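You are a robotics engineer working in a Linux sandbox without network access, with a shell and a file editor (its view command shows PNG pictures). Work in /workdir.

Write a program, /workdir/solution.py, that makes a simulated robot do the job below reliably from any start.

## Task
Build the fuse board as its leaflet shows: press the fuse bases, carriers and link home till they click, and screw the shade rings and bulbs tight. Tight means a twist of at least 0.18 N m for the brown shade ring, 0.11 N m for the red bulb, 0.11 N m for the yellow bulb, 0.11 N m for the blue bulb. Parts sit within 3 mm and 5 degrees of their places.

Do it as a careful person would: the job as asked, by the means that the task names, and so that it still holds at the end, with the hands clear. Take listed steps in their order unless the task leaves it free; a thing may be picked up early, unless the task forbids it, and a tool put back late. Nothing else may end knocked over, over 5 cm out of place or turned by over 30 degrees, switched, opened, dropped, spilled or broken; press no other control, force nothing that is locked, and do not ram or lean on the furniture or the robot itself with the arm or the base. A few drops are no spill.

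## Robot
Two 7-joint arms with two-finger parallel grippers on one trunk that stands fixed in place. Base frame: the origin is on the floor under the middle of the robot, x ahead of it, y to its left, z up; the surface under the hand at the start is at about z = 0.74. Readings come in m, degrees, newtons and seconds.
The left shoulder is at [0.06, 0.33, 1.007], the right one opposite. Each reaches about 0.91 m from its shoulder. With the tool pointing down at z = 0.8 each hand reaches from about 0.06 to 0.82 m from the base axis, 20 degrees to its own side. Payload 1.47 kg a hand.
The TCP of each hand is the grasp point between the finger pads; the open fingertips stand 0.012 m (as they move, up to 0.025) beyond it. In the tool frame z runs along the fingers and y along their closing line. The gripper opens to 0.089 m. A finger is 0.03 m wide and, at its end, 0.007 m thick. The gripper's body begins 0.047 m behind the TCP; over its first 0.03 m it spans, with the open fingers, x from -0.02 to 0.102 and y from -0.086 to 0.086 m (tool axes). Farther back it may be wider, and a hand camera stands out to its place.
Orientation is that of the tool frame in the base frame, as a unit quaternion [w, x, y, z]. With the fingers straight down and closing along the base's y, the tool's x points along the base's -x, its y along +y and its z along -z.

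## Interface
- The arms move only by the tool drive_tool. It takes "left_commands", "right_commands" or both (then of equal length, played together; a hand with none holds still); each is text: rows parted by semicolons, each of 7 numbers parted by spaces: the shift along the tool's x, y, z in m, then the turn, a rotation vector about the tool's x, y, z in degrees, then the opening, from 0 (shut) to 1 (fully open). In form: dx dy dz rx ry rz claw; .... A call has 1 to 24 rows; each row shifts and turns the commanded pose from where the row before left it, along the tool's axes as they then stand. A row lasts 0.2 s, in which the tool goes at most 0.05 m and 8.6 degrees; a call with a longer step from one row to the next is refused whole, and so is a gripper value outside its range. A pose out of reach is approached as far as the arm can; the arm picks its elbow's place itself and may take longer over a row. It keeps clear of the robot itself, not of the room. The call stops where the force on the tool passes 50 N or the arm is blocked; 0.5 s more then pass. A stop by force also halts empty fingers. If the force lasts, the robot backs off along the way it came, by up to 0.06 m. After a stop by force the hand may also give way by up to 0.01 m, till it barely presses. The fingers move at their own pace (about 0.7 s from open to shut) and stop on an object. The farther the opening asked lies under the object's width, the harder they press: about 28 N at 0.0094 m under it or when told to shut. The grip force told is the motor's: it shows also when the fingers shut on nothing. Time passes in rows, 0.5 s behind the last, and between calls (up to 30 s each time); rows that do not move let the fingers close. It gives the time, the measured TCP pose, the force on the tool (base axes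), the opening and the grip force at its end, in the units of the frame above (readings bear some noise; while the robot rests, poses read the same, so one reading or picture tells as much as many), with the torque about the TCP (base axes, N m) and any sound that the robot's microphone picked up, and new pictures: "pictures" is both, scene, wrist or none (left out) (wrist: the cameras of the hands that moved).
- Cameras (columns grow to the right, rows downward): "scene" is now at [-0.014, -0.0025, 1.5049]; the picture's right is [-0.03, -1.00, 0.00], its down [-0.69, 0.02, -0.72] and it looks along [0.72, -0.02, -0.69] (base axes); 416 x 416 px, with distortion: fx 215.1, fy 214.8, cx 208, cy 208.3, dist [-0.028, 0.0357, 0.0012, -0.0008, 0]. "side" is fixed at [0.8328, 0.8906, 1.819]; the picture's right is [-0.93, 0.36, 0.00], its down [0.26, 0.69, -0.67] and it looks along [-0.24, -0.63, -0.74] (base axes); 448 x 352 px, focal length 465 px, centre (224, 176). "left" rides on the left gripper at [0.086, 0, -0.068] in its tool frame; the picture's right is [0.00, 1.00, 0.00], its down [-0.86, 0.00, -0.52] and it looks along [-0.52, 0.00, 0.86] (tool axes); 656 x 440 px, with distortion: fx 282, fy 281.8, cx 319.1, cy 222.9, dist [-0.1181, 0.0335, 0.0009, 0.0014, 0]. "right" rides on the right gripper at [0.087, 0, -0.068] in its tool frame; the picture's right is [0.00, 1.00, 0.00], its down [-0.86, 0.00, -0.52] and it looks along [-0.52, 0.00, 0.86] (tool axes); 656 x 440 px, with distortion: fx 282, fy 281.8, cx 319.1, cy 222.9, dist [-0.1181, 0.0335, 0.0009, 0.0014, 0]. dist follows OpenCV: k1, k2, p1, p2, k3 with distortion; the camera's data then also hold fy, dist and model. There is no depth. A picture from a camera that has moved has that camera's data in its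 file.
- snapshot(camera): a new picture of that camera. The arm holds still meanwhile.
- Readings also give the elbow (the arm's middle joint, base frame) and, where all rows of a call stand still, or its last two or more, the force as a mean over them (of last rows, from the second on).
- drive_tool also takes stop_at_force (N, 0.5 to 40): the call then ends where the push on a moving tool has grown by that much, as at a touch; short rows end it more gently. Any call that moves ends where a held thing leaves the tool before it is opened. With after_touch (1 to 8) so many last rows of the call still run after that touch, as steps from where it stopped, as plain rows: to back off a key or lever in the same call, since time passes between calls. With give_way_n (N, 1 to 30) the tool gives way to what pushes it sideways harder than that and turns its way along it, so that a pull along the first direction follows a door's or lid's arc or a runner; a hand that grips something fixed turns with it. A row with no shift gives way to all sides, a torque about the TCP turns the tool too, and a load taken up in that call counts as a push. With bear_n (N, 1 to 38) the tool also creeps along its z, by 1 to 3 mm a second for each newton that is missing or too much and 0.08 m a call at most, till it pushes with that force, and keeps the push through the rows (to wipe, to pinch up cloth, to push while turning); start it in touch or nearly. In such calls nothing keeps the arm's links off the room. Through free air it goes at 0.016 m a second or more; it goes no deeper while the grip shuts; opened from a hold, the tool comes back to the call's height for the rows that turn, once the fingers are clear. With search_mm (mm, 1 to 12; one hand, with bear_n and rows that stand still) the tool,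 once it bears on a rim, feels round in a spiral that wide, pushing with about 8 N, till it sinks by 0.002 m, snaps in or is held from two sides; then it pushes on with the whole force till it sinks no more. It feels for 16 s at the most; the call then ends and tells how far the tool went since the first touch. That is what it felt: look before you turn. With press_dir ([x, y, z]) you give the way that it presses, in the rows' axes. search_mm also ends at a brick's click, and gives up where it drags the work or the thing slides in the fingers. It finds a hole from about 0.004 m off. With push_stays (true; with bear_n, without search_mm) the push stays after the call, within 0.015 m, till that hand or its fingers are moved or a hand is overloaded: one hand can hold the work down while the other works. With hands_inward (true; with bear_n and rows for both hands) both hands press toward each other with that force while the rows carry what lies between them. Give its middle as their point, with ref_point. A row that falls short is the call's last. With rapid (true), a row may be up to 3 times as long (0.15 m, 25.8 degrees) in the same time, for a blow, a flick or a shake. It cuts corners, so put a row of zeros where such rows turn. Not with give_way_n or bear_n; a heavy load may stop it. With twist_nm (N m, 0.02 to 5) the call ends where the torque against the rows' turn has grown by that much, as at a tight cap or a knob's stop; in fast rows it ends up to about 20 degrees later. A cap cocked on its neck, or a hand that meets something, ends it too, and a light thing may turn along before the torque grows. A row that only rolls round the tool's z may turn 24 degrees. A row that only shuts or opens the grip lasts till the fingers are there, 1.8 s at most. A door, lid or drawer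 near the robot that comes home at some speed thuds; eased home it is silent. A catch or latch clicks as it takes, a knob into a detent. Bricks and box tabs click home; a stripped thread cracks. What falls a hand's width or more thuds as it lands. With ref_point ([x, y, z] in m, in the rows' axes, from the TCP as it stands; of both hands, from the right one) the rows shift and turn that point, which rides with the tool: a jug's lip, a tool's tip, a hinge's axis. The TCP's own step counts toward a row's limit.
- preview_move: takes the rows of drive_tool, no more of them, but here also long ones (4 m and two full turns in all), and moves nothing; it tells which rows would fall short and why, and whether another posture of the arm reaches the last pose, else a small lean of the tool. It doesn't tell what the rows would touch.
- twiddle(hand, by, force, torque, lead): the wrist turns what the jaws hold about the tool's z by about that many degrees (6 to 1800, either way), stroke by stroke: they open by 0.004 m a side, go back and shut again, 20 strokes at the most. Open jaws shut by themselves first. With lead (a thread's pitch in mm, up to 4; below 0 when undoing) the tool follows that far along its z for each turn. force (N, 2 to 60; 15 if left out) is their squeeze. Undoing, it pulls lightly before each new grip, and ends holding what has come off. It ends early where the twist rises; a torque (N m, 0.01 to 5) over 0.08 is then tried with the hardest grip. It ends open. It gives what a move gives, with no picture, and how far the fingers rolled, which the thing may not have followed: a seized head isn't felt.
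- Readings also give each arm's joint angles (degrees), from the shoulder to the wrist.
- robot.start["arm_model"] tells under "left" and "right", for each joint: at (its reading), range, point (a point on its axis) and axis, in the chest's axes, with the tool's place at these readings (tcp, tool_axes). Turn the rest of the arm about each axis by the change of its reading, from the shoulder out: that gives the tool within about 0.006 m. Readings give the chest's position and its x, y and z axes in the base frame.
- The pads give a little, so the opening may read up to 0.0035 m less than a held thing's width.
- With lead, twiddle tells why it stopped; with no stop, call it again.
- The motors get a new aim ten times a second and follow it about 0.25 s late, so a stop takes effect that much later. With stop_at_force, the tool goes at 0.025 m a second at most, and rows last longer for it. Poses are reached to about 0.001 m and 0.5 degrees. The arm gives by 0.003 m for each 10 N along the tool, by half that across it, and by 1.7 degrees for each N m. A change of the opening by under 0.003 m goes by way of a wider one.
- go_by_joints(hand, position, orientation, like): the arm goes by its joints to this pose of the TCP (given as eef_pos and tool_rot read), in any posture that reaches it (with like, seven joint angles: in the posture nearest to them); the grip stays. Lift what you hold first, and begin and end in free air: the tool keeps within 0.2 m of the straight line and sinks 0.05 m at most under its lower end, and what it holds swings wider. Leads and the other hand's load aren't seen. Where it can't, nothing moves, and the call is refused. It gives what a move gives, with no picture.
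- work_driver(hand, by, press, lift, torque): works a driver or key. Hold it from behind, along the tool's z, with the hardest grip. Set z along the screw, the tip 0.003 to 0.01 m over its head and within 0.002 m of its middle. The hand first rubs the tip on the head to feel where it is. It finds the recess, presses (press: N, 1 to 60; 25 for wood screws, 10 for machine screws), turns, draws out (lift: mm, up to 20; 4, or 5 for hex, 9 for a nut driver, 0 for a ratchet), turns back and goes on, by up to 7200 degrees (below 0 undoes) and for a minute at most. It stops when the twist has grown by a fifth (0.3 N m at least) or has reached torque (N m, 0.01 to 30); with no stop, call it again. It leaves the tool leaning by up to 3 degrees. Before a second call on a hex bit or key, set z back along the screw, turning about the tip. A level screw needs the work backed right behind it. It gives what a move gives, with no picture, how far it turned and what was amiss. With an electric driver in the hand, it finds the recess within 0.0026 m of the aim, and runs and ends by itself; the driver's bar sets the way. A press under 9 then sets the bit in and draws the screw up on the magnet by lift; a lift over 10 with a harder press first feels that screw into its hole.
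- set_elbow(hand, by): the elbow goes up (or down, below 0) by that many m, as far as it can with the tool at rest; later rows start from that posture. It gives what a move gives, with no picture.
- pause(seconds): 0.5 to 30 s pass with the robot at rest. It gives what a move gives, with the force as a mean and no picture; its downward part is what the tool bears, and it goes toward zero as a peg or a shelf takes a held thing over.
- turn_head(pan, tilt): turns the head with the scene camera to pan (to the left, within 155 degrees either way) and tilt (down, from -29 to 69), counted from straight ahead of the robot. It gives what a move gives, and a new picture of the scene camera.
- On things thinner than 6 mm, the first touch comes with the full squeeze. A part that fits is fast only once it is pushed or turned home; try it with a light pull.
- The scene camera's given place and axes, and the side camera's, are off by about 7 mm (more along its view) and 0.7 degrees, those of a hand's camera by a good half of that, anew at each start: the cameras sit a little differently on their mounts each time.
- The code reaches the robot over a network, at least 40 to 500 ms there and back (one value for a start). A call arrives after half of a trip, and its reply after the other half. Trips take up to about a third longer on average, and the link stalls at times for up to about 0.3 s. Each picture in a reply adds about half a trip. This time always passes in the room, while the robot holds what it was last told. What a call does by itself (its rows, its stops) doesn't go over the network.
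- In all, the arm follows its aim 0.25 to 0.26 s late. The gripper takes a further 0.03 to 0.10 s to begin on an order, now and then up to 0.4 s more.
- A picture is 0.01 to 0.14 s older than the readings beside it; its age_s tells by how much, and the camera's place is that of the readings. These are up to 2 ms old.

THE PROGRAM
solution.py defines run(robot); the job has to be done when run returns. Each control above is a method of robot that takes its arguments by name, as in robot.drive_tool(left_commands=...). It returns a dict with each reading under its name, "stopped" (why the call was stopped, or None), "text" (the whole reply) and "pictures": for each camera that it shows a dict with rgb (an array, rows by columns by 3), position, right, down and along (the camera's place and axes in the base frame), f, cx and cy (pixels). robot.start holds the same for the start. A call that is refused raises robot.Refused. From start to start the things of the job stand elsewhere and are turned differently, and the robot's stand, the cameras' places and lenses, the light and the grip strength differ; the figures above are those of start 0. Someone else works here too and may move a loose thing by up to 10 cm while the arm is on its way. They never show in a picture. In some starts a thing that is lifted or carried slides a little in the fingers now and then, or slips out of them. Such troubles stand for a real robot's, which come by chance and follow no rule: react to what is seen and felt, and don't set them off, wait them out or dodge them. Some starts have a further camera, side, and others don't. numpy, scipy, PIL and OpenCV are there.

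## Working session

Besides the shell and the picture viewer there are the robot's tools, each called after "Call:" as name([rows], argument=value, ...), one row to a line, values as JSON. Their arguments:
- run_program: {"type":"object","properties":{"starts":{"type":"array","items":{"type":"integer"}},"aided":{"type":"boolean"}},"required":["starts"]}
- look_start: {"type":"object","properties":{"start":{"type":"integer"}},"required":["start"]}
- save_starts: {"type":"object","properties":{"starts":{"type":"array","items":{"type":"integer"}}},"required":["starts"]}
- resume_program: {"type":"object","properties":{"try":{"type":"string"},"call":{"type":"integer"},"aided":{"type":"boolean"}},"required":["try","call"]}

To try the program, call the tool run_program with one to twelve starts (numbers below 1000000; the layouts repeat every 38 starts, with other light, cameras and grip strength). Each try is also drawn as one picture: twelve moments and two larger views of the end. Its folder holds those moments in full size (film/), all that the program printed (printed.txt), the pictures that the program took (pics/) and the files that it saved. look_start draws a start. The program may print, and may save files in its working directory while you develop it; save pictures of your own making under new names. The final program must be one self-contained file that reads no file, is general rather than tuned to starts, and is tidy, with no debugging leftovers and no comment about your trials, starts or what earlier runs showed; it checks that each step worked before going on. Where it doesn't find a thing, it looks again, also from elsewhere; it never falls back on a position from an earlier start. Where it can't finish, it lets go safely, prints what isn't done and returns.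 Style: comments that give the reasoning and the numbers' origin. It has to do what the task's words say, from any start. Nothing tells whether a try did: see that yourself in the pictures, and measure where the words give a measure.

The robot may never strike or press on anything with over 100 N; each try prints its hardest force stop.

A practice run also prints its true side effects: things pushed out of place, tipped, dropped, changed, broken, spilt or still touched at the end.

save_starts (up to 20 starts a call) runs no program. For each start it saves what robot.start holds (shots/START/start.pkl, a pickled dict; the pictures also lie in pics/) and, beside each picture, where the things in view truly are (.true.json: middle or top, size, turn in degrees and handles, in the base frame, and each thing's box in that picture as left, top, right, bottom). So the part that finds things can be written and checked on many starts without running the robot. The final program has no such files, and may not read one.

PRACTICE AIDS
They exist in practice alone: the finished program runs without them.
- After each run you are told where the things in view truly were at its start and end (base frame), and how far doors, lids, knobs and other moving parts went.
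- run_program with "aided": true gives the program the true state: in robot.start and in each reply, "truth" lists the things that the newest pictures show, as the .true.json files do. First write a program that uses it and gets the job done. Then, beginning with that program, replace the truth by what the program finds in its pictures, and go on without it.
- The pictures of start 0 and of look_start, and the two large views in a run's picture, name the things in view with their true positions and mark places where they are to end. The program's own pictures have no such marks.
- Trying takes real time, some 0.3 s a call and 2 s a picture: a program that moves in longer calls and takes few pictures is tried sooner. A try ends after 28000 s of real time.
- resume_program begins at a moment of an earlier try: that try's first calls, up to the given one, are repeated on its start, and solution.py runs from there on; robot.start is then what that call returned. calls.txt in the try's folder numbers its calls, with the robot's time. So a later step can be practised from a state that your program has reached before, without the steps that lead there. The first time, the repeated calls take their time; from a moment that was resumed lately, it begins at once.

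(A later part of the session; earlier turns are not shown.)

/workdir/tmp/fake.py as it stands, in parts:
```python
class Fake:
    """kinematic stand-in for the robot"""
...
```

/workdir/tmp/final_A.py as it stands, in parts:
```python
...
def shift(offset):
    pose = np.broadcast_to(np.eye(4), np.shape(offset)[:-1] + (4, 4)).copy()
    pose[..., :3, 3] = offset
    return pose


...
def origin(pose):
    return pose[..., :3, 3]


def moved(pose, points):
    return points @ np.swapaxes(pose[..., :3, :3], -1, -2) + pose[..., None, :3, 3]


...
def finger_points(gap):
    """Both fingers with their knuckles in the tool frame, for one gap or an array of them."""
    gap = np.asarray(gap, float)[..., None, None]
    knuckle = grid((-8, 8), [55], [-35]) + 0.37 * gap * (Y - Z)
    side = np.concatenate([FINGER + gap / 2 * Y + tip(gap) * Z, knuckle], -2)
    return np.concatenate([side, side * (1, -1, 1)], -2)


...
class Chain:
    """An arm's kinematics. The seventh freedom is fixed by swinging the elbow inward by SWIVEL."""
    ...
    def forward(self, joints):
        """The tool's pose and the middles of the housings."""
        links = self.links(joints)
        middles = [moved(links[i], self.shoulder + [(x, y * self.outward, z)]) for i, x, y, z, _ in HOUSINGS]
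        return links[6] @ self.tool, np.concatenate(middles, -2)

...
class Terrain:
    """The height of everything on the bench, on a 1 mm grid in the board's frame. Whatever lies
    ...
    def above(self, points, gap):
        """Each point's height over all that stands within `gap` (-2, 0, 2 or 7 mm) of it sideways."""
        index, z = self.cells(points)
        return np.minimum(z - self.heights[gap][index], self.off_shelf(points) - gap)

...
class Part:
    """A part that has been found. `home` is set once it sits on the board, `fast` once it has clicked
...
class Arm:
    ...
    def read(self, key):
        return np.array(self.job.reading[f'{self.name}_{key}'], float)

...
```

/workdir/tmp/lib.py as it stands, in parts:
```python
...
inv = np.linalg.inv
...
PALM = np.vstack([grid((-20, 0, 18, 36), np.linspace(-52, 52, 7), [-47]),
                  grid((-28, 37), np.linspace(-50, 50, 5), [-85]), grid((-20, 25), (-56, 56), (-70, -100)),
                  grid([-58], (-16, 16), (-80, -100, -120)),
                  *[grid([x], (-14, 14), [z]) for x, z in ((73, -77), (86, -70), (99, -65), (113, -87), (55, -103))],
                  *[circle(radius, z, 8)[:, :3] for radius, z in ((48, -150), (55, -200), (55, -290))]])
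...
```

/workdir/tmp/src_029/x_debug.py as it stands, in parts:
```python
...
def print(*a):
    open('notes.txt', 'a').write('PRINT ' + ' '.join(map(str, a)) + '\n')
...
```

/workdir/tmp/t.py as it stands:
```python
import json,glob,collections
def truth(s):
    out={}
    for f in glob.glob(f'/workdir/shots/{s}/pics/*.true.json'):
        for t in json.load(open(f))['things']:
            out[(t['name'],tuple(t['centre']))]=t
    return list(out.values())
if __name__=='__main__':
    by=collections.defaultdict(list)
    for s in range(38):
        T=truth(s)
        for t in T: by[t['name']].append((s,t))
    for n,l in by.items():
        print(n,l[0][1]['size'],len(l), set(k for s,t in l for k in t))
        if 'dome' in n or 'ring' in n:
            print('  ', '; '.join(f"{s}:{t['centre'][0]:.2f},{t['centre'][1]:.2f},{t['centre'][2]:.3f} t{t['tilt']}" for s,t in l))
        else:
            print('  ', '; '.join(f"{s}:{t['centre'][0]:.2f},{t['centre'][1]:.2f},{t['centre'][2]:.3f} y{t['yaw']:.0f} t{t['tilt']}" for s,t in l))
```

Call:
resume_program(try="035_start71779", call=281)

```text
start 71779: the program ran to its end; ended at 516 s after 0 calls; force stops 0; side effects: fuse carrier small is still touched; picture: runs/036_start71779/film.png
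truly, at the start (base frame, m): cream lamp dome middle [0.608, -0.551, 0.752], turned 57.0 degrees; cream lamp dome middle [0.514, -0.448, 0.758], turned -101.0 degrees; cream lamp dome middle [0.607, -0.42, 0.764], turned -169.0 degrees; large fuse base middle [0.61, 0.237, 0.767], turned 147.0 degrees; large fuse carrier middle [0.506, 0.028, 0.759], turned 113.0 degrees; brown shade ring middle [0.692, -0.299, 0.758], turned -79.0 degrees; red bulb middle [0.571, -0.307, 0.789], turned -66.0 degrees; medium fuse base middle [0.613, 0.12, 0.765], turned -90.0 degrees; medium fuse carrier middle [0.699, 0.264, 0.771], turned -168.0 degrees; brown shade ring middle [0.738, -0.383, 0.758], turned 90.0 degrees; yellow bulb middle [0.741, -0.549, 0.777], turned 160.0 degrees; small fuse base middle [0.509, 0.109, 0.751], turned 16.0 degrees; small fuse carrier middle [0.719, 0.183, 0.766], turned -179.0 degrees; brown shade ring middle [0.72, -0.457, 0.758], turned 90.0 degrees; blue bulb middle [0.501, -0.378, 0.777], turned 91.0 degrees; black neutral link middle [0.784, 0.218, 0.763], turned -157.0 degrees
truly, at the end (base frame, m): cream lamp dome middle [0.608, -0.551, 0.752], turned 57.0 degrees; cream lamp dome middle [0.514, -0.448, 0.758], turned -101.0 degrees; cream lamp dome middle [0.607, -0.42, 0.764], turned -169.0 degrees; large fuse base middle [0.638, 0.01, 0.797], turned 90.0 degrees; large fuse carrier middle [0.638, 0.01, 0.819], turned 90.0 degrees; brown shade ring middle [0.692, -0.299, 0.758], turned -79.0 degrees; red bulb middle [0.571, -0.307, 0.789], turned -66.0 degrees; medium fuse base middle [0.638, -0.077, 0.795], turned -90.0 degrees; medium fuse carrier middle [0.638, -0.077, 0.815], turned -90.0 degrees; brown shade ring middle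 [0.738, -0.383, 0.758], turned 90.0 degrees; yellow bulb middle [0.741, -0.549, 0.777], turned 160.0 degrees; small fuse base middle [0.638, -0.164, 0.793], turned -90.0 degrees; small fuse carrier middle [0.638, -0.164, 0.811], turned 90.0 degrees; brown shade ring middle [0.72, -0.457, 0.758], turned 90.0 degrees; blue bulb middle [0.501, -0.378, 0.777], turned 91.0 degrees; black neutral link middle [0.638, -0.223, 0.806], turned -90.0 degrees
['heard: snap', "stopped in row 12 (right hand): the force on the tool changed by as much as was asked; the commanded pose now lies on the row's line, as far along as the tool got"] 515.9 [0.3323, 0.3002, 1.2204] [0.6379, -0.1636, 0.8428]
```

Call:
resume_program(try="035_start71779", call=285)

```text
start 71779: the program ran to its end; ended at 522 s after 0 calls; force stops 0; side effects: none; picture: runs/037_start71779/film.png
truly, at the start (base frame, m): cream lamp dome middle [0.608, -0.551, 0.752], turned 57.0 degrees; cream lamp dome middle [0.514, -0.448, 0.758], turned -101.0 degrees; cream lamp dome middle [0.607, -0.42, 0.764], turned -169.0 degrees; large fuse base middle [0.61, 0.237, 0.767], turned 147.0 degrees; large fuse carrier middle [0.506, 0.028, 0.759], turned 113.0 degrees; brown shade ring middle [0.692, -0.299, 0.758], turned -79.0 degrees; red bulb middle [0.571, -0.307, 0.789], turned -66.0 degrees; medium fuse base middle [0.613, 0.12, 0.765], turned -90.0 degrees; medium fuse carrier middle [0.699, 0.264, 0.771], turned -168.0 degrees; brown shade ring middle [0.738, -0.383, 0.758], turned 90.0 degrees; yellow bulb middle [0.741, -0.549, 0.777], turned 160.0 degrees; small fuse base middle [0.509, 0.109, 0.751], turned 16.0 degrees; small fuse carrier middle [0.719, 0.183, 0.766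], turned -179.0 degrees; brown shade ring middle [0.72, -0.457, 0.758], turned 90.0 degrees; blue bulb middle [0.501, -0.378, 0.777], turned 91.0 degrees; black neutral link middle [0.784, 0.218, 0.763], turned -157.0 degrees
truly, at the end (base frame, m): cream lamp dome middle [0.608, -0.551, 0.752], turned 57.0 degrees; cream lamp dome middle [0.514, -0.448, 0.758], turned -101.0 degrees; cream lamp dome middle [0.607, -0.42, 0.764], turned -169.0 degrees; large fuse base middle [0.638, 0.01, 0.797], turned 90.0 degrees; large fuse carrier middle [0.638, 0.01, 0.819], turned 90.0 degrees; brown shade ring middle [0.692, -0.299, 0.758], turned -79.0 degrees; red bulb middle [0.571, -0.307, 0.789], turned -66.0 degrees; medium fuse base middle [0.638, -0.077, 0.795], turned -90.0 degrees; medium fuse carrier middle [0.638, -0.077, 0.815], turned -90.0 degrees; brown shade ring middle [0.738, -0.383, 0.758], turned 90.0 degrees; yellow bulb middle [0.741, -0.549, 0.777], turned 160.0 degrees; small fuse base middle [0.638, -0.164, 0.793], turned -90.0 degrees; small fuse carrier middle [0.638, -0.164, 0.811], turned 90.0 degrees; brown shade ring middle [0.72, -0.457, 0.758], turned 90.0 degrees; blue bulb middle [0.501, -0.378, 0.777], turned 91.0 degrees; black neutral link middle [0.638, -0.223, 0.806], turned -90.0 degrees
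[] 521.7 [0.3321, 0.3003, 1.2204] [0.6014, -0.1032, 0.8633]
```

```bash
cd /workdir; sed -n 80,140p src/x_debug.py; cat tmp/r2.py | head -60; grep -n "def travel_room" -B2 -A 16 tmp/final_A.py;  grep -n "def arm_room" -A 12 tmp/final_A.py; grep -n "^PALM" -A 6 tmp/final_A.py; grep -n "def finger_points" -A 12 tmp/final_A.py
```

```text
Arm.drive = drive
exec(open('tmp/p3.py').read().split("if __name__")[0])
import glob,collections
rng=np.random.default_rng(0); cnt=collections.Counter(); tmax=0
for s in (13,9,4):
    n=sorted(int(f.split('state')[1][:-3]) for f in glob.glob(f'runs/024_start{s}/state*.pk'))[0]
    board,parts,arms=setup('024',s,n); ter=Terrain(board,parts); job=arms[0].job; job.reading=dict(job.reading)
    def put(a,j,t=None):
        t=a.chain.forward(j)[0] if t is None else t
        job.reading[a.name+'_joint angles']=list(j); job.reading[a.name+'_eef_pos']=(origin(t)/1000).tolist(); job.reading[a.name+'_tool_rot']=quaternion(t)
    for a in arms:
        put(job.other(a),np.r_[PARKED,0])
        N=6000
        pos=moved(board,np.c_[rng.uniform(-330,150,N),rng.uniform(-450,400,N),rng.uniform(0,120,N)])
        tools=shift(pos)@turn(Z,rng.uniform(0,360,N))@turn(Y,180-rng.uniform(0,66,N))@turn(Z,rng.uniform(0,360,N))
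        j,st=a.postures(tools,ter); ok=np.isfinite(st)&(ter.palm_room(tools)>0)&(ter.finger_room(tools,80)>0)
        idx=np.flatnonzero(ok); legs=[]
        a.leg=lambda *x,**k: legs.append(1)
        for k in range(300):
            u,v=rng.choice(idx,2); put(a,j[u],tools[u]); legs.clear(); t=time.time()
            try:
                if k%2: a.travel(tools[v],j[v],ter)
                else: a.park(ter)
                cnt[k%2,len(legs)]+=1
            except Trouble: cnt[k%2,'fail']+=1; print(a.name,origin(tools[u]).round(),j[u].round(),(origin(tools[v]).round(),j[v].round()) if k%2 else 'park'); a.shunned.clear()
            tmax=max(tmax,time.time()-t)
print(sorted(cnt.items(),key=str),tmax)
492-        return self.above(moved(tools, PALM), 7).min(-1) - 6 + self.daring
493-
494:    def travel_room(self, points):
495-        """The same for points that ride on the tool while the arm travels; the arm's model is good to 6 mm."""
496-        return self.above(points, 7).min(-1) - 10
497-
498-
499-# ---------------------------------------------------------------- pictures
500-
501-def sample(image, pixels, mode=cv2.INTER_LINEAR):
502-    """The image's values at an array of pixel places of any shape."""
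503-    flat = pixels.reshape(-1, 2).astype(np.float32)
504-    table = np.resize(flat, (len(flat) // 1000 + 1, 1000, 2))
505-    values = cv2.remap(image, table, None, mode, borderMode=cv2.BORDER_REPLICATE)
506-    return values.reshape((-1,) + image.shape[2:])[:len(flat)].reshape(pixels.shape[:-1] + image.shape[2:])
507-
508-
509-def hull_of(pixels):
510-    return cv2.convexHull(np.round(np.clip(pixels, -3000, 3000)).astype(np.int32))
480:    def arm_room(self, housings):
481-        """Room left for the arm's housings, which are high up, so that only shelf and leaflets matter."""
482-        radii = np.array(HOUSINGS)[:, 4]
483-        return np.minimum(self.off_shelf(housings) - radii, self.above(housings, 7) - 2 * radii).min(-1)
484-
485-    def finger_room(self, tools, opening, gap=2):
486-        """Room left (below 0 where it is too tight) for fingers that work close to things. Poses are reached
487-        to about 1 mm, and that is the margin."""
488-        return self.above(moved(tools, finger_points(opening)), gap).min(-1) - 1.2 + self.daring
489-
490-    def palm_room(self, tools):
491-        """The same for the hand's body, whose shape is known less well."""
492-        return self.above(moved(tools, PALM), 7).min(-1) - 6 + self.daring
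355:PALM = np.vstack([grid((-20, 0, 18, 36), np.linspace(-52, 52, 7), [-47]),
356-                  grid((-28, 37), np.linspace(-50, 50, 5), [-85]), grid((-20, 25), (-56, 56), (-70, -100)),
357-                  grid([-58], (-16, 16), (-80, -100, -120)),
358-                  *[grid([x], (-14, 14), [z]) for x, z in ((73, -77), (86, -70), (99, -65), (113, -87), (55, -103))],
359-                  *[circle(radius, z, 8)[:, :3] for radius, z in ((48, -150), (55, -200), (55, -290))]])
360-
361-
362:def finger_points(gap):
363-    """Both fingers with their knuckles in the tool frame, for one gap or an array of them."""
364-    gap = np.asarray(gap, float)[..., None, None]
365-    knuckle = grid((-8, 8), [55], [-35]) + 0.37 * gap * (Y - Z)
366-    side = np.concatenate([FINGER + gap / 2 * Y + tip(gap) * Z, knuckle], -2)
367-    return np.concatenate([side, side * (1, -1, 1)], -2)
368-
369-
370-SWIVEL = 28.0  # keeps the elbow's housing off the shelf, which may stand 120 mm beside the shoulder
371-# Balls that cover an arm's housings with all joints at zero: link, ahead, outward, up (from the shoulder), radius.
372-HOUSINGS = [(2, 26, 10, 150, 65), (2, 52, 0, 293, 65), (2, 52, 62, 293, 58), (3, -25, 0, 420, 58),
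373-            (4, -25, 45, 550, 55), (4, -25, 45, 635, 55), (5, -101, 0, 635, 55)]
374-
```

```bash
cd /workdir && cat > solution.py <<'E'
def run(robot):
    s = robot.start
    print([l for l in s['text'].split('\n') if 'heard' in l or 'stop' in l], s.get('time_s'), s.get('right_eef_pos'), s.get('right_tool_rot'), s.get('right_joint angles'), s.get('right_finger_gap'))
E
cat runs/035_start71779/pics/298_left.json 2>/dev/null | head -c 300
```

```text
{"position": [0.3939, 0.0877, 0.8738], "right": [-0.866, 0.5002, 0.0031], "down": [0.4467, 0.7706, 0.4546], "along": [0.2249, 0.395, -0.8907], "f": 282.0, "cx": 319.1, "cy": 222.9, "fy": 281.8, "dist": [-0.1181, 0.0335, 0.0009, 0.0014, 0], "model": "radial", "age_s": 0.028}
```

Call:
resume_program(try="035_start71779", call=286)

```text
start 71779: the program ran to its end; ended at 524 s after 0 calls; force stops 0; side effects: none; picture: runs/038_start71779/film.png
truly, at the start (base frame, m): cream lamp dome middle [0.608, -0.551, 0.752], turned 57.0 degrees; cream lamp dome middle [0.514, -0.448, 0.758], turned -101.0 degrees; cream lamp dome middle [0.607, -0.42, 0.764], turned -169.0 degrees; large fuse base middle [0.61, 0.237, 0.767], turned 147.0 degrees; large fuse carrier middle [0.506, 0.028, 0.759], turned 113.0 degrees; brown shade ring middle [0.692, -0.299, 0.758], turned -79.0 degrees; red bulb middle [0.571, -0.307, 0.789], turned -66.0 degrees; medium fuse base middle [0.613, 0.12, 0.765], turned -90.0 degrees; medium fuse carrier middle [0.699, 0.264, 0.771], turned -168.0 degrees; brown shade ring middle [0.738, -0.383, 0.758], turned 90.0 degrees; yellow bulb middle [0.741, -0.549, 0.777], turned 160.0 degrees; small fuse base middle [0.509, 0.109, 0.751], turned 16.0 degrees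; small fuse carrier middle [0.719, 0.183, 0.766], turned -179.0 degrees; brown shade ring middle [0.72, -0.457, 0.758], turned 90.0 degrees; blue bulb middle [0.501, -0.378, 0.777], turned 91.0 degrees; black neutral link middle [0.784, 0.218, 0.763], turned -157.0 degrees
truly, at the end (base frame, m): cream lamp dome middle [0.608, -0.551, 0.752], turned 57.0 degrees; cream lamp dome middle [0.514, -0.448, 0.758], turned -101.0 degrees; cream lamp dome middle [0.607, -0.42, 0.764], turned -169.0 degrees; large fuse base middle [0.638, 0.01, 0.797], turned 90.0 degrees; large fuse carrier middle [0.638, 0.01, 0.819], turned 90.0 degrees; brown shade ring middle [0.692, -0.299, 0.758], turned -79.0 degrees; red bulb middle [0.571, -0.307, 0.789], turned -66.0 degrees; medium fuse base middle [0.638, -0.077, 0.795], turned -90.0 degrees; medium fuse carrier middle [0.638, -0.077, 0.815], turned -90.0 degrees; brown shade ring middle [0.738, -0.383, 0.758], turned 90.0 degrees; yellow bulb middle [0.741, -0.549, 0.777], turned 160.0 degrees; small fuse base middle [0.638, -0.164, 0.793], turned -90.0 degrees; small fuse carrier middle [0.638, -0.164, 0.811], turned 90.0 degrees; brown shade ring middle [0.72, -0.457, 0.758], turned 90.0 degrees; blue bulb middle [0.501, -0.378, 0.777], turned 91.0 degrees; black neutral link middle [0.638, -0.223, 0.806], turned -90.0 degrees
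[] 523.5 [0.5122, -0.1106, 0.8989] [-0.004, 0.89, -0.002, 0.456] [111.6, 29.8, -68.2, 150.4, 39.9, -22.9, 13.5] 0.0212
```

Call:
resume_program(try="035_start71779", call=284)

```text
start 71779: the program ran to its end; ended at 520 s after 0 calls; force stops 0; side effects: none; picture: runs/039_start71779/film.png
truly, at the start (base frame, m): cream lamp dome middle [0.608, -0.551, 0.752], turned 57.0 degrees; cream lamp dome middle [0.514, -0.448, 0.758], turned -101.0 degrees; cream lamp dome middle [0.607, -0.42, 0.764], turned -169.0 degrees; large fuse base middle [0.61, 0.237, 0.767], turned 147.0 degrees; large fuse carrier middle [0.506, 0.028, 0.759], turned 113.0 degrees; brown shade ring middle [0.692, -0.299, 0.758], turned -79.0 degrees; red bulb middle [0.571, -0.307, 0.789], turned -66.0 degrees; medium fuse base middle [0.613, 0.12, 0.765], turned -90.0 degrees; medium fuse carrier middle [0.699, 0.264, 0.771], turned -168.0 degrees; brown shade ring middle [0.738, -0.383, 0.758], turned 90.0 degrees; yellow bulb middle [0.741, -0.549, 0.777], turned 160.0 degrees; small fuse base middle [0.509, 0.109, 0.751], turned 16.0 degrees; small fuse carrier middle [0.719, 0.183, 0.766], turned -179.0 degrees; brown shade ring middle [0.72, -0.457, 0.758], turned 90.0 degrees; blue bulb middle [0.501, -0.378, 0.777], turned 91.0 degrees; black neutral link middle [0.784, 0.218, 0.763], turned -157.0 degrees
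truly, at the end (base frame, m): cream lamp dome middle [0.608, -0.551, 0.752], turned 57.0 degrees; cream lamp dome middle [0.514, -0.448, 0.758], turned -101.0 degrees; cream lamp dome middle [0.607, -0.42, 0.764], turned -169.0 degrees; large fuse base middle [0.638, 0.01, 0.797], turned 90.0 degrees; large fuse carrier middle [0.638, 0.01, 0.819], turned 90.0 degrees; brown shade ring middle [0.692, -0.299, 0.758], turned -79.0 degrees; red bulb middle [0.571, -0.307, 0.789], turned -66.0 degrees; medium fuse base middle [0.638, -0.077, 0.795], turned -90.0 degrees; medium fuse carrier middle [0.638, -0.077, 0.815], turned -90.0 degrees; brown shade ring middle [0.738, -0.383, 0.758], turned 90.0 degrees; yellow bulb middle [0.741, -0.549, 0.777], turned 160.0 degrees; small fuse base middle [0.638, -0.164, 0.793], turned -90.0 degrees; small fuse carrier middle [0.638, -0.164, 0.811], turned 90.0 degrees; brown shade ring middle [0.72, -0.457, 0.758], turned 90.0 degrees; blue bulb middle [0.501, -0.378, 0.777], turned 91.0 degrees; black neutral link middle [0.638, -0.223, 0.806], turned -90.0 degrees
[] 519.9 [0.6374, -0.1632, 0.9031] [-0.003, 1.0, 0.002, 0.006] [50.6, 36.0, -45.4, 89.1, 27.5, 65.8, -0.6] 0.0208
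```

Call:
resume_program(try="035_start71779", call=275)

```text
start 71779: the program ran to its end; ended at 504 s after 0 calls; force stops 0; side effects: fuse carrier small is still touched; picture: runs/040_start71779/film.png
truly, at the start (base frame, m): cream lamp dome middle [0.608, -0.551, 0.752], turned 57.0 degrees; cream lamp dome middle [0.514, -0.448, 0.758], turned -101.0 degrees; cream lamp dome middle [0.607, -0.42, 0.764], turned -169.0 degrees; large fuse base middle [0.61, 0.237, 0.767], turned 147.0 degrees; large fuse carrier middle [0.506, 0.028, 0.759], turned 113.0 degrees; brown shade ring middle [0.692, -0.299, 0.758], turned -79.0 degrees; red bulb middle [0.571, -0.307, 0.789], turned -66.0 degrees; medium fuse base middle [0.613, 0.12, 0.765], turned -90.0 degrees; medium fuse carrier middle [0.699, 0.264, 0.771], turned -168.0 degrees; brown shade ring middle [0.738, -0.383, 0.758], turned 90.0 degrees; yellow bulb middle [0.741, -0.549, 0.777], turned 160.0 degrees; small fuse base middle [0.509, 0.109, 0.751], turned 16.0 degrees; small fuse carrier middle [0.719, 0.183, 0.766], turned -179.0 degrees; brown shade ring middle [0.72, -0.457, 0.758], turned 90.0 degrees; blue bulb middle [0.501, -0.378, 0.777], turned 91.0 degrees; black neutral link middle [0.784, 0.218, 0.763], turned -157.0 degrees
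truly, at the end (base frame, m): cream lamp dome middle [0.608, -0.551, 0.752], turned 57.0 degrees; cream lamp dome middle [0.514, -0.448, 0.758], turned -101.0 degrees; cream lamp dome middle [0.607, -0.42, 0.764], turned -169.0 degrees; large fuse base middle [0.638, 0.01, 0.797], turned 90.0 degrees; large fuse carrier middle [0.638, 0.01, 0.819], turned 90.0 degrees; brown shade ring middle [0.692, -0.299, 0.758], turned -79.0 degrees; red bulb middle [0.571, -0.307, 0.789], turned -66.0 degrees; medium fuse base middle [0.638, -0.077, 0.795], turned -90.0 degrees; medium fuse carrier middle [0.638, -0.077, 0.815], turned -90.0 degrees; brown shade ring middle [0.738, -0.383, 0.758], turned 90.0 degrees; yellow bulb middle [0.741, -0.549, 0.777], turned 160.0 degrees; small fuse base middle [0.638, -0.164, 0.793], turned -90.0 degrees; small fuse carrier middle [0.7, -0.075, 0.863], turned 69.0 degrees; brown shade ring middle [0.72, -0.457, 0.758], turned 90.0 degrees; blue bulb middle [0.501, -0.378, 0.777], turned 91.0 degrees; black neutral link middle [0.638, -0.223, 0.806], turned -90.0 degrees
['heard: pop'] 503.8 [0.6788, -0.0716, 0.8868] [-0.025, 0.915, -0.203, 0.348] [66.3, 36.9, -45.4, 109.2, -6.5, 11.0, 65.7] 0.014
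```

Call:
resume_program(try="035_start71779", call=274)

```text
start 71779: the program ran to its end; ended at 501 s after 0 calls; force stops 0; side effects: fuse carrier small is still touched; picture: runs/041_start71779/film.png
truly, at the start (base frame, m): cream lamp dome middle [0.608, -0.551, 0.752], turned 57.0 degrees; cream lamp dome middle [0.514, -0.448, 0.758], turned -101.0 degrees; cream lamp dome middle [0.607, -0.42, 0.764], turned -169.0 degrees; large fuse base middle [0.61, 0.237, 0.767], turned 147.0 degrees; large fuse carrier middle [0.506, 0.028, 0.759], turned 113.0 degrees; brown shade ring middle [0.692, -0.299, 0.758], turned -79.0 degrees; red bulb middle [0.571, -0.307, 0.789], turned -66.0 degrees; medium fuse base middle [0.613, 0.12, 0.765], turned -90.0 degrees; medium fuse carrier middle [0.699, 0.264, 0.771], turned -168.0 degrees; brown shade ring middle [0.738, -0.383, 0.758], turned 90.0 degrees; yellow bulb middle [0.741, -0.549, 0.777], turned 160.0 degrees; small fuse base middle [0.509, 0.109, 0.751], turned 16.0 degrees; small fuse carrier middle [0.719, 0.183, 0.766], turned -179.0 degrees; brown shade ring middle [0.72, -0.457, 0.758], turned 90.0 degrees; blue bulb middle [0.501, -0.378, 0.777], turned 91.0 degrees; black neutral link middle [0.784, 0.218, 0.763], turned -157.0 degrees
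truly, at the end (base frame, m): cream lamp dome middle [0.608, -0.551, 0.752], turned 57.0 degrees; cream lamp dome middle [0.514, -0.448, 0.758], turned -101.0 degrees; cream lamp dome middle [0.607, -0.42, 0.764], turned -169.0 degrees; large fuse base middle [0.638, 0.01, 0.797], turned 90.0 degrees; large fuse carrier middle [0.638, 0.01, 0.819], turned 90.0 degrees; brown shade ring middle [0.692, -0.299, 0.758], turned -79.0 degrees; red bulb middle [0.571, -0.307, 0.789], turned -66.0 degrees; medium fuse base middle [0.638, -0.077, 0.795], turned -90.0 degrees; medium fuse carrier middle [0.638, -0.077, 0.815], turned -90.0 degrees; brown shade ring middle [0.738, -0.383, 0.758], turned 90.0 degrees; yellow bulb middle [0.741, -0.549, 0.777], turned 160.0 degrees; small fuse base middle [0.638, -0.164, 0.793], turned -90.0 degrees; small fuse carrier middle [0.446, 0.171, 0.849], turned 61.0 degrees; brown shade ring middle [0.72, -0.457, 0.758], turned 90.0 degrees; blue bulb middle [0.501, -0.378, 0.777], turned 91.0 degrees; black neutral link middle [0.638, -0.223, 0.806], turned -90.0 degrees
[] 501.0 [0.4327, 0.1496, 0.8686] [-0.424, 0.868, -0.227, 0.12] [80.9, 34.4, -44.5, 127.5, -44.8, -41.2, 134.9] 0.014
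```

```bash
cd /workdir && cp tmp/final_A.py solution.py; sed -n 375,480p solution.py; cat tmp/lib.py | head -20; cat tmp/fake.py | head -40; ls runs/030_start10 | tr '\n' ' ' | cut -c1-600; ls shots | tr '\n' ' '
```

```text
class Chain:
    """An arm's kinematics. The seventh freedom is fixed by swinging the elbow inward by SWIVEL."""

    def __init__(self, model, chest):
        self.range = np.array(model['range'], float)
        self.axes, self.points = unit(np.array(model['axis'], float)), 1000 * (np.array(model['point']) + chest)
        self.tool = shift(1000 * (np.array(model['tcp']) + chest))
        self.tool[:3, :3] = Rotation.from_matrix(np.transpose(model['tool_axes'])).as_matrix()
        links = self.links(-np.array(model['at']))  # from here on everything refers to all joints at zero
        self.axes = np.array([link[:3, :3] @ axis for link, axis in zip(links, self.axes)])
        self.points = np.array([moved(link, point[None])[0] for link, point in zip(links, self.points)])
        self.tool = links[6] @ self.tool
        self.shoulder, elbow, wrist = self.points[[0, 3, 4]]
        self.upper, self.fore = elbow - self.shoulder, wrist - elbow
        self.wrist_out, _, self.wrist_down = abs(origin(self.tool) - wrist)
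        self.outward = np.sign(self.shoulder[1])

    def links(self, joints):
        poses = [np.eye(4)]
        for i in range(7):
            poses.append(poses[-1] @ turn_about(self.points[i], self.axes[i], joints[..., i]))
        return poses[1:]

    def forward(self, joints):
        """The tool's pose and the middles of the housings."""
        links = self.links(joints)
        middles = [moved(links[i], self.shoulder + [(x, y * self.outward, z)]) for i, x, y, z, _ in HOUSINGS]
        return links[6] @ self.tool, np.concatenate(middles, -2)

    def solve(self, tools):
        """Joint angles for an array of tool poses, and a strain that is inf where they are out of reach."""
        def roll_axis(link, direction):  # a link's roll axis misses the elbow, so it is askew to the link
            return unit(link[2] * direction - link[0] * np.cross(side, direction))

        z, swivel = tools[:, :3, 2], np.radians(-self.outward * SWIVEL)
        flange = origin(tools) - self.wrist_down * z
        upper, fore = length(self.upper), length(self.fore)
        wrist = flange - self.wrist_out * unit((flange - self.shoulder) * (1, 1, 0))
        for _ in range(14):  # the wrist sits off the tool's axis, on the side that the forearm decides
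            span = length(wrist - self.shoulder)
            out = (wrist - self.shoulder) / span[:, None]
            side = unit(np.cross(Z, out))
            side = np.cos(swivel) * side - np.sin(swivel) * np.cross(out, side)
            bend = np.arccos(np.clip((upper ** 2 + span ** 2 - fore ** 2) / (2 * upper * span), -1, 1))[:, None]
            elbow = self.shoulder + upper * (np.cos(bend) * out + np.sin(bend) * np.cross(out, side))
            hinge = np.cross(roll_axis(self.fore, wrist - elbow), z)
            spread = length(hinge)
            hinge = unit(hinge) * np.where(dot(hinge, side) < 0, -1, 1)[:, None]
            miss = flange - self.wrist_out * np.cross(z, hinge) - wrist
            wrist = wrist + 0.8 * miss
        raised = roll_axis(self.upper, elbow - self.shoulder)
        joints, rotation = np.zeros((len(tools), 7)), np.eye(3)
        for i, (start, end) in enumerate(((Y, np.cross(Z, raised)), (Z, raised), (Y, side), (self.fore, wrist - elbow),
                                          (Y, hinge), (self.tool[:3, 2], z), (self.tool[:3, 0], tools[:, :3, 0]))):
            axis, start = rotation @ self.axes[i], rotation @ start
            joints[:, i] = np.degrees(np.arctan2(dot(np.cross(start, end), axis), dot(start, end)))
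            rotation = rotation @ turn(self.axes[i], joints[:, i])[:, :3, :3]
        # The model is good to 6 mm, and a stretched arm or a straight wrist follows lines badly.
        spare = upper + fore - span
        room = np.minimum(joints - self.range[:, 0], self.range[:, 1] - joints).min(1)
        fine = (length(miss) < 1) & (spare > 9) & (span > 230) & (spread > 0.3) & (room > 8) & (abs(joints[:, 4]) < 95)
        strain = np.maximum(1 - spare / 35, 0) + np.maximum(1 - spread / 0.5, 0) + np.maximum(1 - room / 30, 0)
        return joints, np.where(fine, strain, np.inf)


class Terrain:
    """The height of everything on the bench, on a 1 mm grid in the board's frame. Whatever lies
    below that height counts as solid, which suits a hand that always comes from above.
    `daring` takes that many mm off the margins that the hand keeps."""
    LOW, SIZE = np.array([-560, -640]), (1000, 1400)

    def __init__(self, board, parts=(), daring=0.0):
        self.to_board, self.daring = inv(board), daring
        ahead = np.arange(self.SIZE[0])[:, None] + self.LOW[0] - LEAFLET_FOOT
        heights = np.full(self.SIZE, TABLE_TOP, np.float32) + np.float32(LEAFLET_SLOPE * np.maximum(ahead, 0))
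        self.surfaces = np.full(self.SIZE, UNKNOWN, np.uint8)
        for box, surface in BENCH:
            (x0, y0), (x1, y1) = np.maximum(np.reshape(box[:4], (2, 2)).T - self.LOW, 0).astype(int)
            heights[x0:x1, y0:y1] = np.maximum(heights[x0:x1, y0:y1], box[5])
            self.surfaces[x0:x1, y0:y1] = surface
        discs = [((LAMP_ROW, y), *step) for y in COLUMNS.values() for step in HOLDER_STEPS]
        for centre, radius, top in discs + [(hole, 15, MAT_TOP + 3) for hole in RACK_HOLES]:
            for plan, value in ((heights, top), (self.surfaces, UNKNOWN)):
                cv2.circle(plan, np.round(centre - self.LOW)[::-1].astype(int), round(radius), value, -1)
        for part in parts:
            index, z = self.cells(moved(part.pose, part.kind.shape.skin))
            np.maximum.at(heights, index, z + 0.5)
        discs = {gap: cv2.getStructuringElement(cv2.MORPH_ELLIPSE, (2 * gap + 1,) * 2) for gap in (2, 7)}
        self.heights = {gap: cv2.dilate(heights, disc) for gap, disc in discs.items()}
        self.heights.update({0: heights, -2: cv2.erode(heights, discs[2])})

    def cells(self, points):
        points = moved(self.to_board, points)
        index = np.clip(points[..., :2] - self.LOW, 0, np.array(self.SIZE) - 1).astype(int)
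        return (index[..., 0], index[..., 1]), points[..., 2]

    def above(self, points, gap):
        """Each point's height over all that stands within `gap` (-2, 0, 2 or 7 mm) of it sideways."""
        index, z = self.cells(points)
        return np.minimum(z - self.heights[gap][index], self.off_shelf(points) - gap)

    def off_shelf(self, points):
        return (moved(self.to_board, points)[..., :2] - (SHELF_END, SHELF_FACE)).max(-1)

    def arm_room(self, housings):
"""Builds the fuse board in the leaflet's order: bases, link and carriers, domes, rings, bulbs.

The hand cameras are calibrated on the board's print, and the parts are found by matching their
shapes to several pictures. Each part is picked with a grip that also suits its place; where there
is none, it is first set down elsewhere, turned or within the other arm's reach.

Lengths are in mm, angles in degrees, poses are 4x4 matrices in the robot's base frame.
"""
import heapq
import itertools
import re

import cv2
import numpy as np
from scipy import ndimage
from scipy.spatial.transform import Rotation

cv2.setNumThreads(1)
X, Y, Z = np.eye(3)
inv = np.linalg.inv
class Fake:
    """kinematic stand-in for the robot"""
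    class Refused(Exception): pass
    def __init__(s,n):
        s.start=pickle.load(open(f'shots/{n}/start.pkl','rb')); s.r=dict(s.start); s.r['stopped']=None; s.log=[]
        s.ch={h:Chain(s.start['arm_model'][h],np.array(s.start['chest position'])) for h in ('left','right')}
    def go_by_joints(s,hand,position,orientation,like):
        q0=np.array(s.r[hand+'_joint angles']); T,H=s.ch[hand].forward(np.linspace(q0,like,20)); s.log.append((hand,q0,np.array(like),origin(T),H))
        s.r=dict(s.r); s.r[hand+'_joint angles']=like; s.r[hand+'_eef_pos']=position; s.r[hand+'_tool_rot']=orientation; return s.r
    def pause(s,seconds): return s.r
    def snapshot(s,camera): return s.start if False else dict(pictures=s.start['pictures'])
calls.txt film film.png notes.txt pics printed.txt replies.txt solution.py state101.pk state122.pk state126.pk state147.pk state165.pk state191.pk state215.pk state237.pk state255.pk state276.pk state298.pk state321.pk state343.pk state362.pk state421.pk state439.pk state493.pk state514.pk state569.pk state590.pk state629.pk state648.pk state687.pk state705.pk state80.pk v101.pk v105.pk v114.pk v12.pk v122.pk v131.pk v139.pk v147.pk v15.pk v152.pk v161.pk v171.pk v18.pk v181.pk v191.pk v197.pk v206.pk v215.pk v22.pk v220.pk v228.pk v237.pk v242.pk v25.pk v251.pk v260.pk v268.pk v276.pk v28.pk 
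0 1 10 11 12 13 14 15 16 17 18 19 2 20 21 22 23 24 25 26 27 28 29 3 30 31 32 33 34 35 36 37 4 5 6 7 8 9 
```

```bash
cd /workdir && md5sum solution.py tmp/final_A.py && cat tmp/ld.py | head -30 && cat mk.sh final.sh && ls src && cat tmp/ed.py
```

```text
08c87fc919f1630adecaa3f04a9b8533  solution.py
08c87fc919f1630adecaa3f04a9b8533  tmp/final_A.py
import pickle,time,sys,types
np.set_printoptions(suppress=True,precision=2,linewidth=170)
def load_views(f):
    D=pickle.load(open(f,'rb')); arms={h:types.SimpleNamespace(name=h,mount=m) for h,m in D['mounts'].items()}; V=[]
    for d in D['views']:
        a=arms[d['hand']]; a.pose=d['tool']; a.gap=d['gap']; p=dict(d['pic']); p['rgb']=cv2.imdecode(p['png'],1); V.append(View(p,a))
    return D['board'],V
def mosaic(ims,nc,f='tmp/a.png',w=None):
    ims=[np.ascontiguousarray(i[...,::-1]) for i in ims]
    if w: ims=[cv2.resize(i,(w,w*i.shape[0]//i.shape[1]),interpolation=cv2.INTER_AREA) for i in ims]
    while len(ims)%nc: ims.append(ims[0]*0)
    cv2.imwrite(f,np.vstack([np.hstack(ims[i:i+nc]) for i in range(0,len(ims),nc)]))
PAL=np.array([[60,60,60],[255,255,255],[120,0,160],[150,150,200],[255,0,0],[255,220,0],[0,80,255],[0,110,60],[150,120,70]],np.uint8)
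sys.path.insert(0,'/workdir/tmp')
from t import truth
def match_truth(part,T):
    c=[t for t in T if t['name'].endswith(part.kind.name)]
    t=min(c,key=lambda t:length(1000*np.array(t['centre'])-origin(part.pose)))
    return origin(part.pose)-1000*np.array(t['centre']), lean(part.pose), t['tilt']
def crop(v,shape,pose,half=55,z=3,labels=False,draw=True):
    c=np.round(v.project(origin(pose))).astype(int); src=PAL[v.labels] if labels else v.rgb
    M=np.float32([[z,0,z*(half-c[0])+(z-1)/2],[0,z,z*(half-c[1])+(z-1)/2]]); im=cv2.warpAffine(src,M,(2*half*z,2*half*z),flags=cv2.INTER_NEAREST if labels else cv2.INTER_CUBIC)
    if draw:
        e=carried(pose,shape.outline(moved(inv(pose),origin(v.camera)[None])[0])); sl,off,st=v.match(e,2)
        for p,o,k in zip(v.project(e[:,:3]),off,st):
            q=M@np.r_[p,1]; cv2.circle(im,(int(round(q[0])),int(round(q[1]))),1,(0,255,0) if abs(o)<0.8 and k>4 else (255,0,255),-1)
    return im
def kind_of(t,K):
    return next(k for k in K if t['name'].endswith(k.name))
def true_pose(t): return shift(1000*np.array(t['centre']))@turn(Z,t['yaw'])
#!/bin/bash
# usage: mk.sh main-part   -> tmp/lib.py (modules) and solution.py (modules + main part)
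cd /workdir; cat src/m*.py > tmp/lib.py; cat tmp/lib.py $@ > solution.py
#!/bin/bash
# builds the final solution.py: the modules without their note lines
cd /workdir; cat src/m*.py | grep -v -E '^\s*self\.(job\.)?note\(' > solution.py
python3 - <<'PY'
import ast,re
s=open('/workdir/solution.py').read(); t=ast.parse(s)
print('lines',s.count('\n'),'longest',max(map(len,s.split('\n'))),'note' in s)
names=[n.name for n in ast.walk(t) if isinstance(n,(ast.FunctionDef,ast.ClassDef))]+[x.id for n in t.body if isinstance(n,ast.Assign) for x in ast.walk(n.targets[0]) if isinstance(x,ast.Name)]
print('unused',[n for n in names if len(re.findall(r'\b'+n+r'\b',s))<2])
for f in ast.walk(t):
    if isinstance(f,ast.FunctionDef):
        st={x.id for x in ast.walk(f) if isinstance(x,ast.Name) and isinstance(x.ctx,ast.Store)}|{a.arg for a in f.args.args}; ld={x.id for x in ast.walk(f) if isinstance(x,ast.Name) and isinstance(x.ctx,ast.Load)}
        if st-ld-{'_','self'}: print(f.name,st-ld-{'_','self'})
PY
m0_base.py
m1_models.py
m2_arm.py
m3_terrain.py
m4_view.py
m5_find.py
m6_motion.py
m7_plan.py
m8_job.py
x_debug.py
x_leg.py
x_survey.py
x_track.py
def sub(f,a,b):
    f='/workdir/src/'+[g for g in __import__('os').listdir('/workdir/src') if g.startswith(f)][0]
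    s=open(f).read(); assert s.count(a)==1,(f,a[:60],s.count(a)); open(f,'w').write(s.replace(a,b))
def cut(f,a,b,new):
    """replace from a up to (not including) b"""
    f='/workdir/src/'+[g for g in __import__('os').listdir('/workdir/src') if g.startswith(f)][0]
    s=open(f).read(); assert s.count(a)==1,(f,a[:60],s.count(a)); i=s.index(a); j=len(s) if b is None else s.index(b,i+1); open(f,'w').write(s[:i]+new+s[j:])
```

Call:
save_starts(starts=[71779])

```text
shots/71779: start.pkl, pics/000_scene.true.json, pics/000_right.true.json, pics/000_left.true.json, pics/000_side.true.json
```

```bash
cd /workdir && grep -n "^class Kind" -A 40 src/m1_models.py | head -90; grep -n "def kit" -A 30 src/m1_models.py; cat > tmp/t3.py <<'E'
exec(open('tmp/p3.py').read().split("if __name__")[0])
np.set_printoptions(suppress=True,precision=1,linewidth=200)
st=Fake(71779).start; ch=Chain(st['arm_model']['right'],np.array(st['chest position']))
def pose(p,q):
    T=shift(1000*np.array(p)); T[:3,:3]=Rotation.from_quat(np.roll(q,-1)).as_matrix(); return T
j0=np.array([80.9, 34.4, -44.5, 127.5, -44.8, -41.2, 134.9]); T0=pose([0.4327, 0.1496, 0.8686],[-0.424, 0.868, -0.227, 0.12])
j1=np.array([66.3, 36.9, -45.4, 109.2, -6.5, 11.0, 65.7]); T1=pose([0.6788, -0.0716, 0.8868],[-0.025, 0.915, -0.203, 0.348])
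print('model err',origin(ch.forward(j0)[0]-T0),origin(ch.forward(j1)[0]-T1))
k=KN['large fuse base']; h=k.homes[0]; print(h)
board=shift([638,10,797])@inv(shift(origin(h))); print(origin(board))
parts=[Part(KN[n],board@KN[n].homes[0]) for n in ('large fuse base','medium fuse base','small fuse base','neutral link','large fuse carrier','medium fuse carrier')]
for p in parts: print(p.kind.name,origin(p.pose),moved(p.pose,p.kind.shape.skin).max(0))
ter=Terrain(board,parts)
# hold: from the pose at the press
Tp=pose([0.6374, -0.1632, 0.8428],[-0.003, 1.0, 0.002, 0.006]); kc=KN['small fuse carrier']; hold=inv(board@kc.homes[0])@Tp; print(origin(hold))
pts=np.vstack([finger_points(14),PALM,moved(inv(hold),kc.shape.sparse)])
tools,hs=ch.forward(np.linspace(j0,j1,21))
for t in tools:
    P=moved(t,pts); a=ter.above(P,7); i=a.argmin(); print(origin(t),origin(t@inv(hold)),'room7',a[i].round(1),'room0',ter.above(P,0).min().round(1),P[i])
E
python3 tmp/t3.py
```

```text
91:class Kind:
92-    """What a part is and how it is fitted. `homes` are its places in the board's frame. It meets the rim
93-    of its place `entry` mm above home, and the thread, if it has one, `thread` mm above. `faces` are
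94-    the boxes that the pads may close on, each with its axis; `stances` the turns in which it can be set down."""
95-
96-    def __init__(self, name, stage, shape, homes, entry, faces, stances, thread=0.0, twist=0.0):
97-        self.name, self.stage, self.shape, self.homes = name, stage, shape, homes
98-        self.entry, self.stances, self.thread, self.twist = entry, turn(stances), thread, twist
99-        self.perches = []  # poses on the board in which it may be set down too
100-        self.grips = np.concatenate([grips_on(shape, axis, np.array(box)) for axis, box in faces])
101-        self.symmetry = turn(Z, np.arange(0, 360, 15 if shape.round else 180))
102-        tilts = np.radians(np.arange(0, 181, 15))
103-        ups = np.vstack([circle(np.sin(a), np.cos(a), int(24 * np.sin(a)) + 1)[:, :3] for a in tilts])
104-        if shape.round:  # the ways it may lie, 15 degrees apart; long parts do not stand on end
105-            self.rests = inv(upright(ups[ups[:, 2] > -0.3]))
106-        else:
107-            ups = ups[(abs(ups[:, 1]) < 0.55) & (ups[:, 0] > -0.01) & (ups[:, 2] > (-0.1 if stage == BASE else -2))]
108-            self.rests = (turn(Z, np.arange(0, 360, 15))[:, None] @ upright(ups)).reshape(-1, 4, 4)
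109-
110-    def oddness(self, poses):
111-        """0 where the part leans as it usually does (the mat's edge adds up to 20 degrees), up to 1 where not."""
112-        usual = np.r_[0, lean(self.stances) * (self.stage in (CARRIER, BULB))]
113-        return np.clip(abs(lean(poses)[..., None] - usual).min(-1) / 15 - 1.2, 0, 1)
114-
115-
116-def centred(width, depth, z0, z1, y=0.0):
117-    return -width / 2, width / 2, y - depth / 2, y + depth / 2, z0, z1
118-
119-
120-# The board's frame has its origin in the middle of the board's top, x away from the robot.
121-COLUMNS = {RED: 105.2, YELLOW: 18.1, BLUE: -69.1}
122-FUSE_ROW, TAB_ROW, LAMP_ROW, NEUTRAL = -45.15, 11.85, 55.0, -128.0
123-TABLE_TOP, MAT_TOP = -42.0, -30.0
124-GLOBE, GLOBE_RADIUS = np.array([0, 0, 14.6]), 22.0  # a bulb's glass, in the bulb's frame
125-STAGES = 'bases', 'link and carriers', 'domes', 'rings', 'bulbs'  # the leaflet's steps
126-BASE, CARRIER, DOME, RING, BULB = range(5)
127-
128-
129-def base_kind(name, column, width, depth, height):
130-    """A block with two brass-lined slots in its top."""
131-    top, pitch = height / 2, 0.3 * depth
175:def kit():
176-    """All kinds of part, in the order in which they are fitted. The twists are the task's."""
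177-    holders = shift([(LAMP_ROW, y, 0) for y in COLUMNS.values()])
178-    dome = Shape(LIGHT, creases=(0, 1, 4, 5), profile=[(25.3, -12), (28.8, -12), (28.8, 0), (28.2, 6),
179-                                                       (24.9, 12), (19.6, 12), (19.6, 9), (25, 4)])
180-    ring = Shape(DARK, creases=(0, 1, 4, 5), profile=[(19.2, -6.5), (23.5, -6.5), (25.3, -5),
181-                                                      (25.3, 5), (23.5, 6.5), (19.2, 6.5)])
182-    return [base_kind('large fuse base', COLUMNS[RED], 40, 86, 30),
183-            base_kind('medium fuse base', COLUMNS[YELLOW], 33, 70, 26),
184-            base_kind('small fuse base', COLUMNS[BLUE], 27, 56, 22),
185-            carrier_kind('neutral link', NEUTRAL, 18, 22, 52, 6, DARK),
186-            carrier_kind('large fuse carrier', COLUMNS[RED], 30, 38, 82, 8, RED),
187-            carrier_kind('medium fuse carrier', COLUMNS[YELLOW], 26, 31, 66, 8, YELLOW),
188-            carrier_kind('small fuse carrier', COLUMNS[BLUE], 22, 25, 52, 8, BLUE),
189-            Kind('lamp dome', DOME, dome, list(shift(12 * Z) @ holders), 41, [(Y, centred(6, 57.2, -8, 3))],
190-                 [0 * Y, 94 * Y]),
191-            Kind('shade ring', RING, ring, list(shift(30 * Z) @ holders), 17, [(Y, centred(6, 50, -5, 5))],
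192-                 [0 * Y], thread=6.6, twist=0.18),
193-            bulb_kind('red bulb', RED), bulb_kind('yellow bulb', YELLOW), bulb_kind('blue bulb', BLUE)]
194-
195-
196-# What stands fixed round the board, in its frame, each box with the surface that a camera sees on it.
197-UNKNOWN, TABLE, MAT, BOARD, WOOD = range(5)
198-BENCH = [((-385, 190, -520, 700, -60, TABLE_TOP), TABLE), ((-140, 190, -400, 400, -42, MAT_TOP), MAT),
199-         ((-100, 100, -155, 155, -30, 0), BOARD),
200-         ((-113, -101, -62, 62, -30, -20), WOOD), ((101, 113, -62, 62, -30, -20), WOOD),  # the board's stops
201-         ((-50, 50, 156, 168, -30, -20), WOOD), ((-50, 50, -168, -156, -30, -20), WOOD),
202-         ((180, 190, -400, 400, -30, -5), WOOD), ((108, 152, -385, -185, -30, -12), WOOD),  # rail, bulb rack
203-         ((47, 63, 337, 363, -30, -16), WOOD), ((47, 63, 269, 295, -30, -16), WOOD),  # rests for the carriers
204-         ((47, 63, 202, 228, -30, -16), WOOD), ((135, 151, 269, 295, -30, -16), WOOD),
205-         ((-73, -17, -140, -116, 0, 18), UNKNOWN),  # the neutral block
model err [-0.5  0.6  0.1] [-0.3  0.1 -0.6]
[[  0.   -1.    0.  -45.1]
 [  1.    0.    0.  105.2]
 [  0.    0.    1.   15. ]
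 [  0.    0.    0.    1. ]]
[683.1 -95.2 782. ]
large fuse base [638.  10. 797.] [680.5  29.5 811.5]
medium fuse base [638.  -77.1 795. ] [672.5 -61.6 807.5]
small fuse base [ 638.  -164.3  793. ] [ 665.5 -151.8  803.5]
neutral link [ 638.  -223.2  806. ] [ 663.5 -212.7  823.5]
large fuse carrier [638.  10. 819.] [678.5  28.5 837.5]
medium fuse carrier [638.  -77.1 815. ] [670.5 -62.6 833.5]
[ 1.1  0.6 31.8]
[432.2 150.2 868.7] [444.7 171.1 848.3] room7 94.0 room0 94.0 [421.  181.9 834. ]
[452.4 144.2 869.9] [466.4 164.1 849.3] room7 93.5 room0 93.5 [443.8 174.9 833.5]
[472.1 137.3 871.2] [487.5 156.  850.6] room7 93.3 room0 93.3 [465.9 166.7 833.3]
[491.1 129.5 872.6] [507.9 147.  852. ] room7 91.5 room0 93.4 [536.3 145.2 843.5]
[509.5 120.8 874.2] [527.4 137.1 853.5] room7 91.4 room0 91.4 [546.4 140.8 843.4]
[527.  111.4 875.8] [546.  126.3 855.1] room7 83.8 room0 87.2 [539.2 147.8 835.8]
[543.8 101.2 877.4] [563.7 114.8 856.6] room7 82.8 room0 82.8 [545.8 123.9 834.8]
[559.7  90.4 879. ] [580.4 102.6 858.2] room7 83.5 room0 83.5 [563.2 111.  835.5]
[574.7  79.1 880.6] [596.1  89.8 859.6] room7 80.1 room0 84.2 [585.8  64.5 862.1]
[588.7  67.2 882. ] [610.7  76.5 861. ] room7 74.9 room0 78.2 [588.7  60.4 856.9]
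[601.8  54.9 883.4] [624.2  62.8 862.2] room7 52.5 room0 68.8 [606.4  35.8 872.5]
[613.9  42.4 884.6] [636.6  48.8 863.2] room7 37.6 room0 45.4 [618.2  22.6 874.6]
[625.   29.5 885.6] [647.8  34.6 864. ] room7 23.7 room0 30.1 [625.1  19.3 861.7]
[635.1  16.6 886.5] [658.   20.2 864.7] room7 3.3 room0 16.7 [642.9  23.8 839.3]
[644.2   3.5 887.1] [667.    5.8 865. ] room7 0.1 room0 1.7 [665.6  18.3 838.1]
[652.3  -9.5 887.5] [674.9  -8.5 865.2] room7 7.3 room0 17.0 [663.4   2.3 845.3]
[659.4 -22.4 887.7] [681.8 -22.6 865.1] room7 16.1 room0 28.4 [668.1   0.4 854.1]
[665.6 -35.1 887.7] [687.5 -36.5 864.7] room7 27.3 room0 54.5 [679.5 -13.8 847.3]
[670.8 -47.6 887.4] [692.3 -50.  864.1] room7 41.0 room0 50.8 [719.7 -61.3 864. ]
[675.1 -59.7 886.9] [696.  -63.2 863.2] room7 27.6 room0 39.9 [675.9 -63.3 843.6]
[678.5 -71.5 886.2] [698.8 -75.8 862.1] room7 28.5 room0 38.4 [675.9 -76.9 844.5]
```

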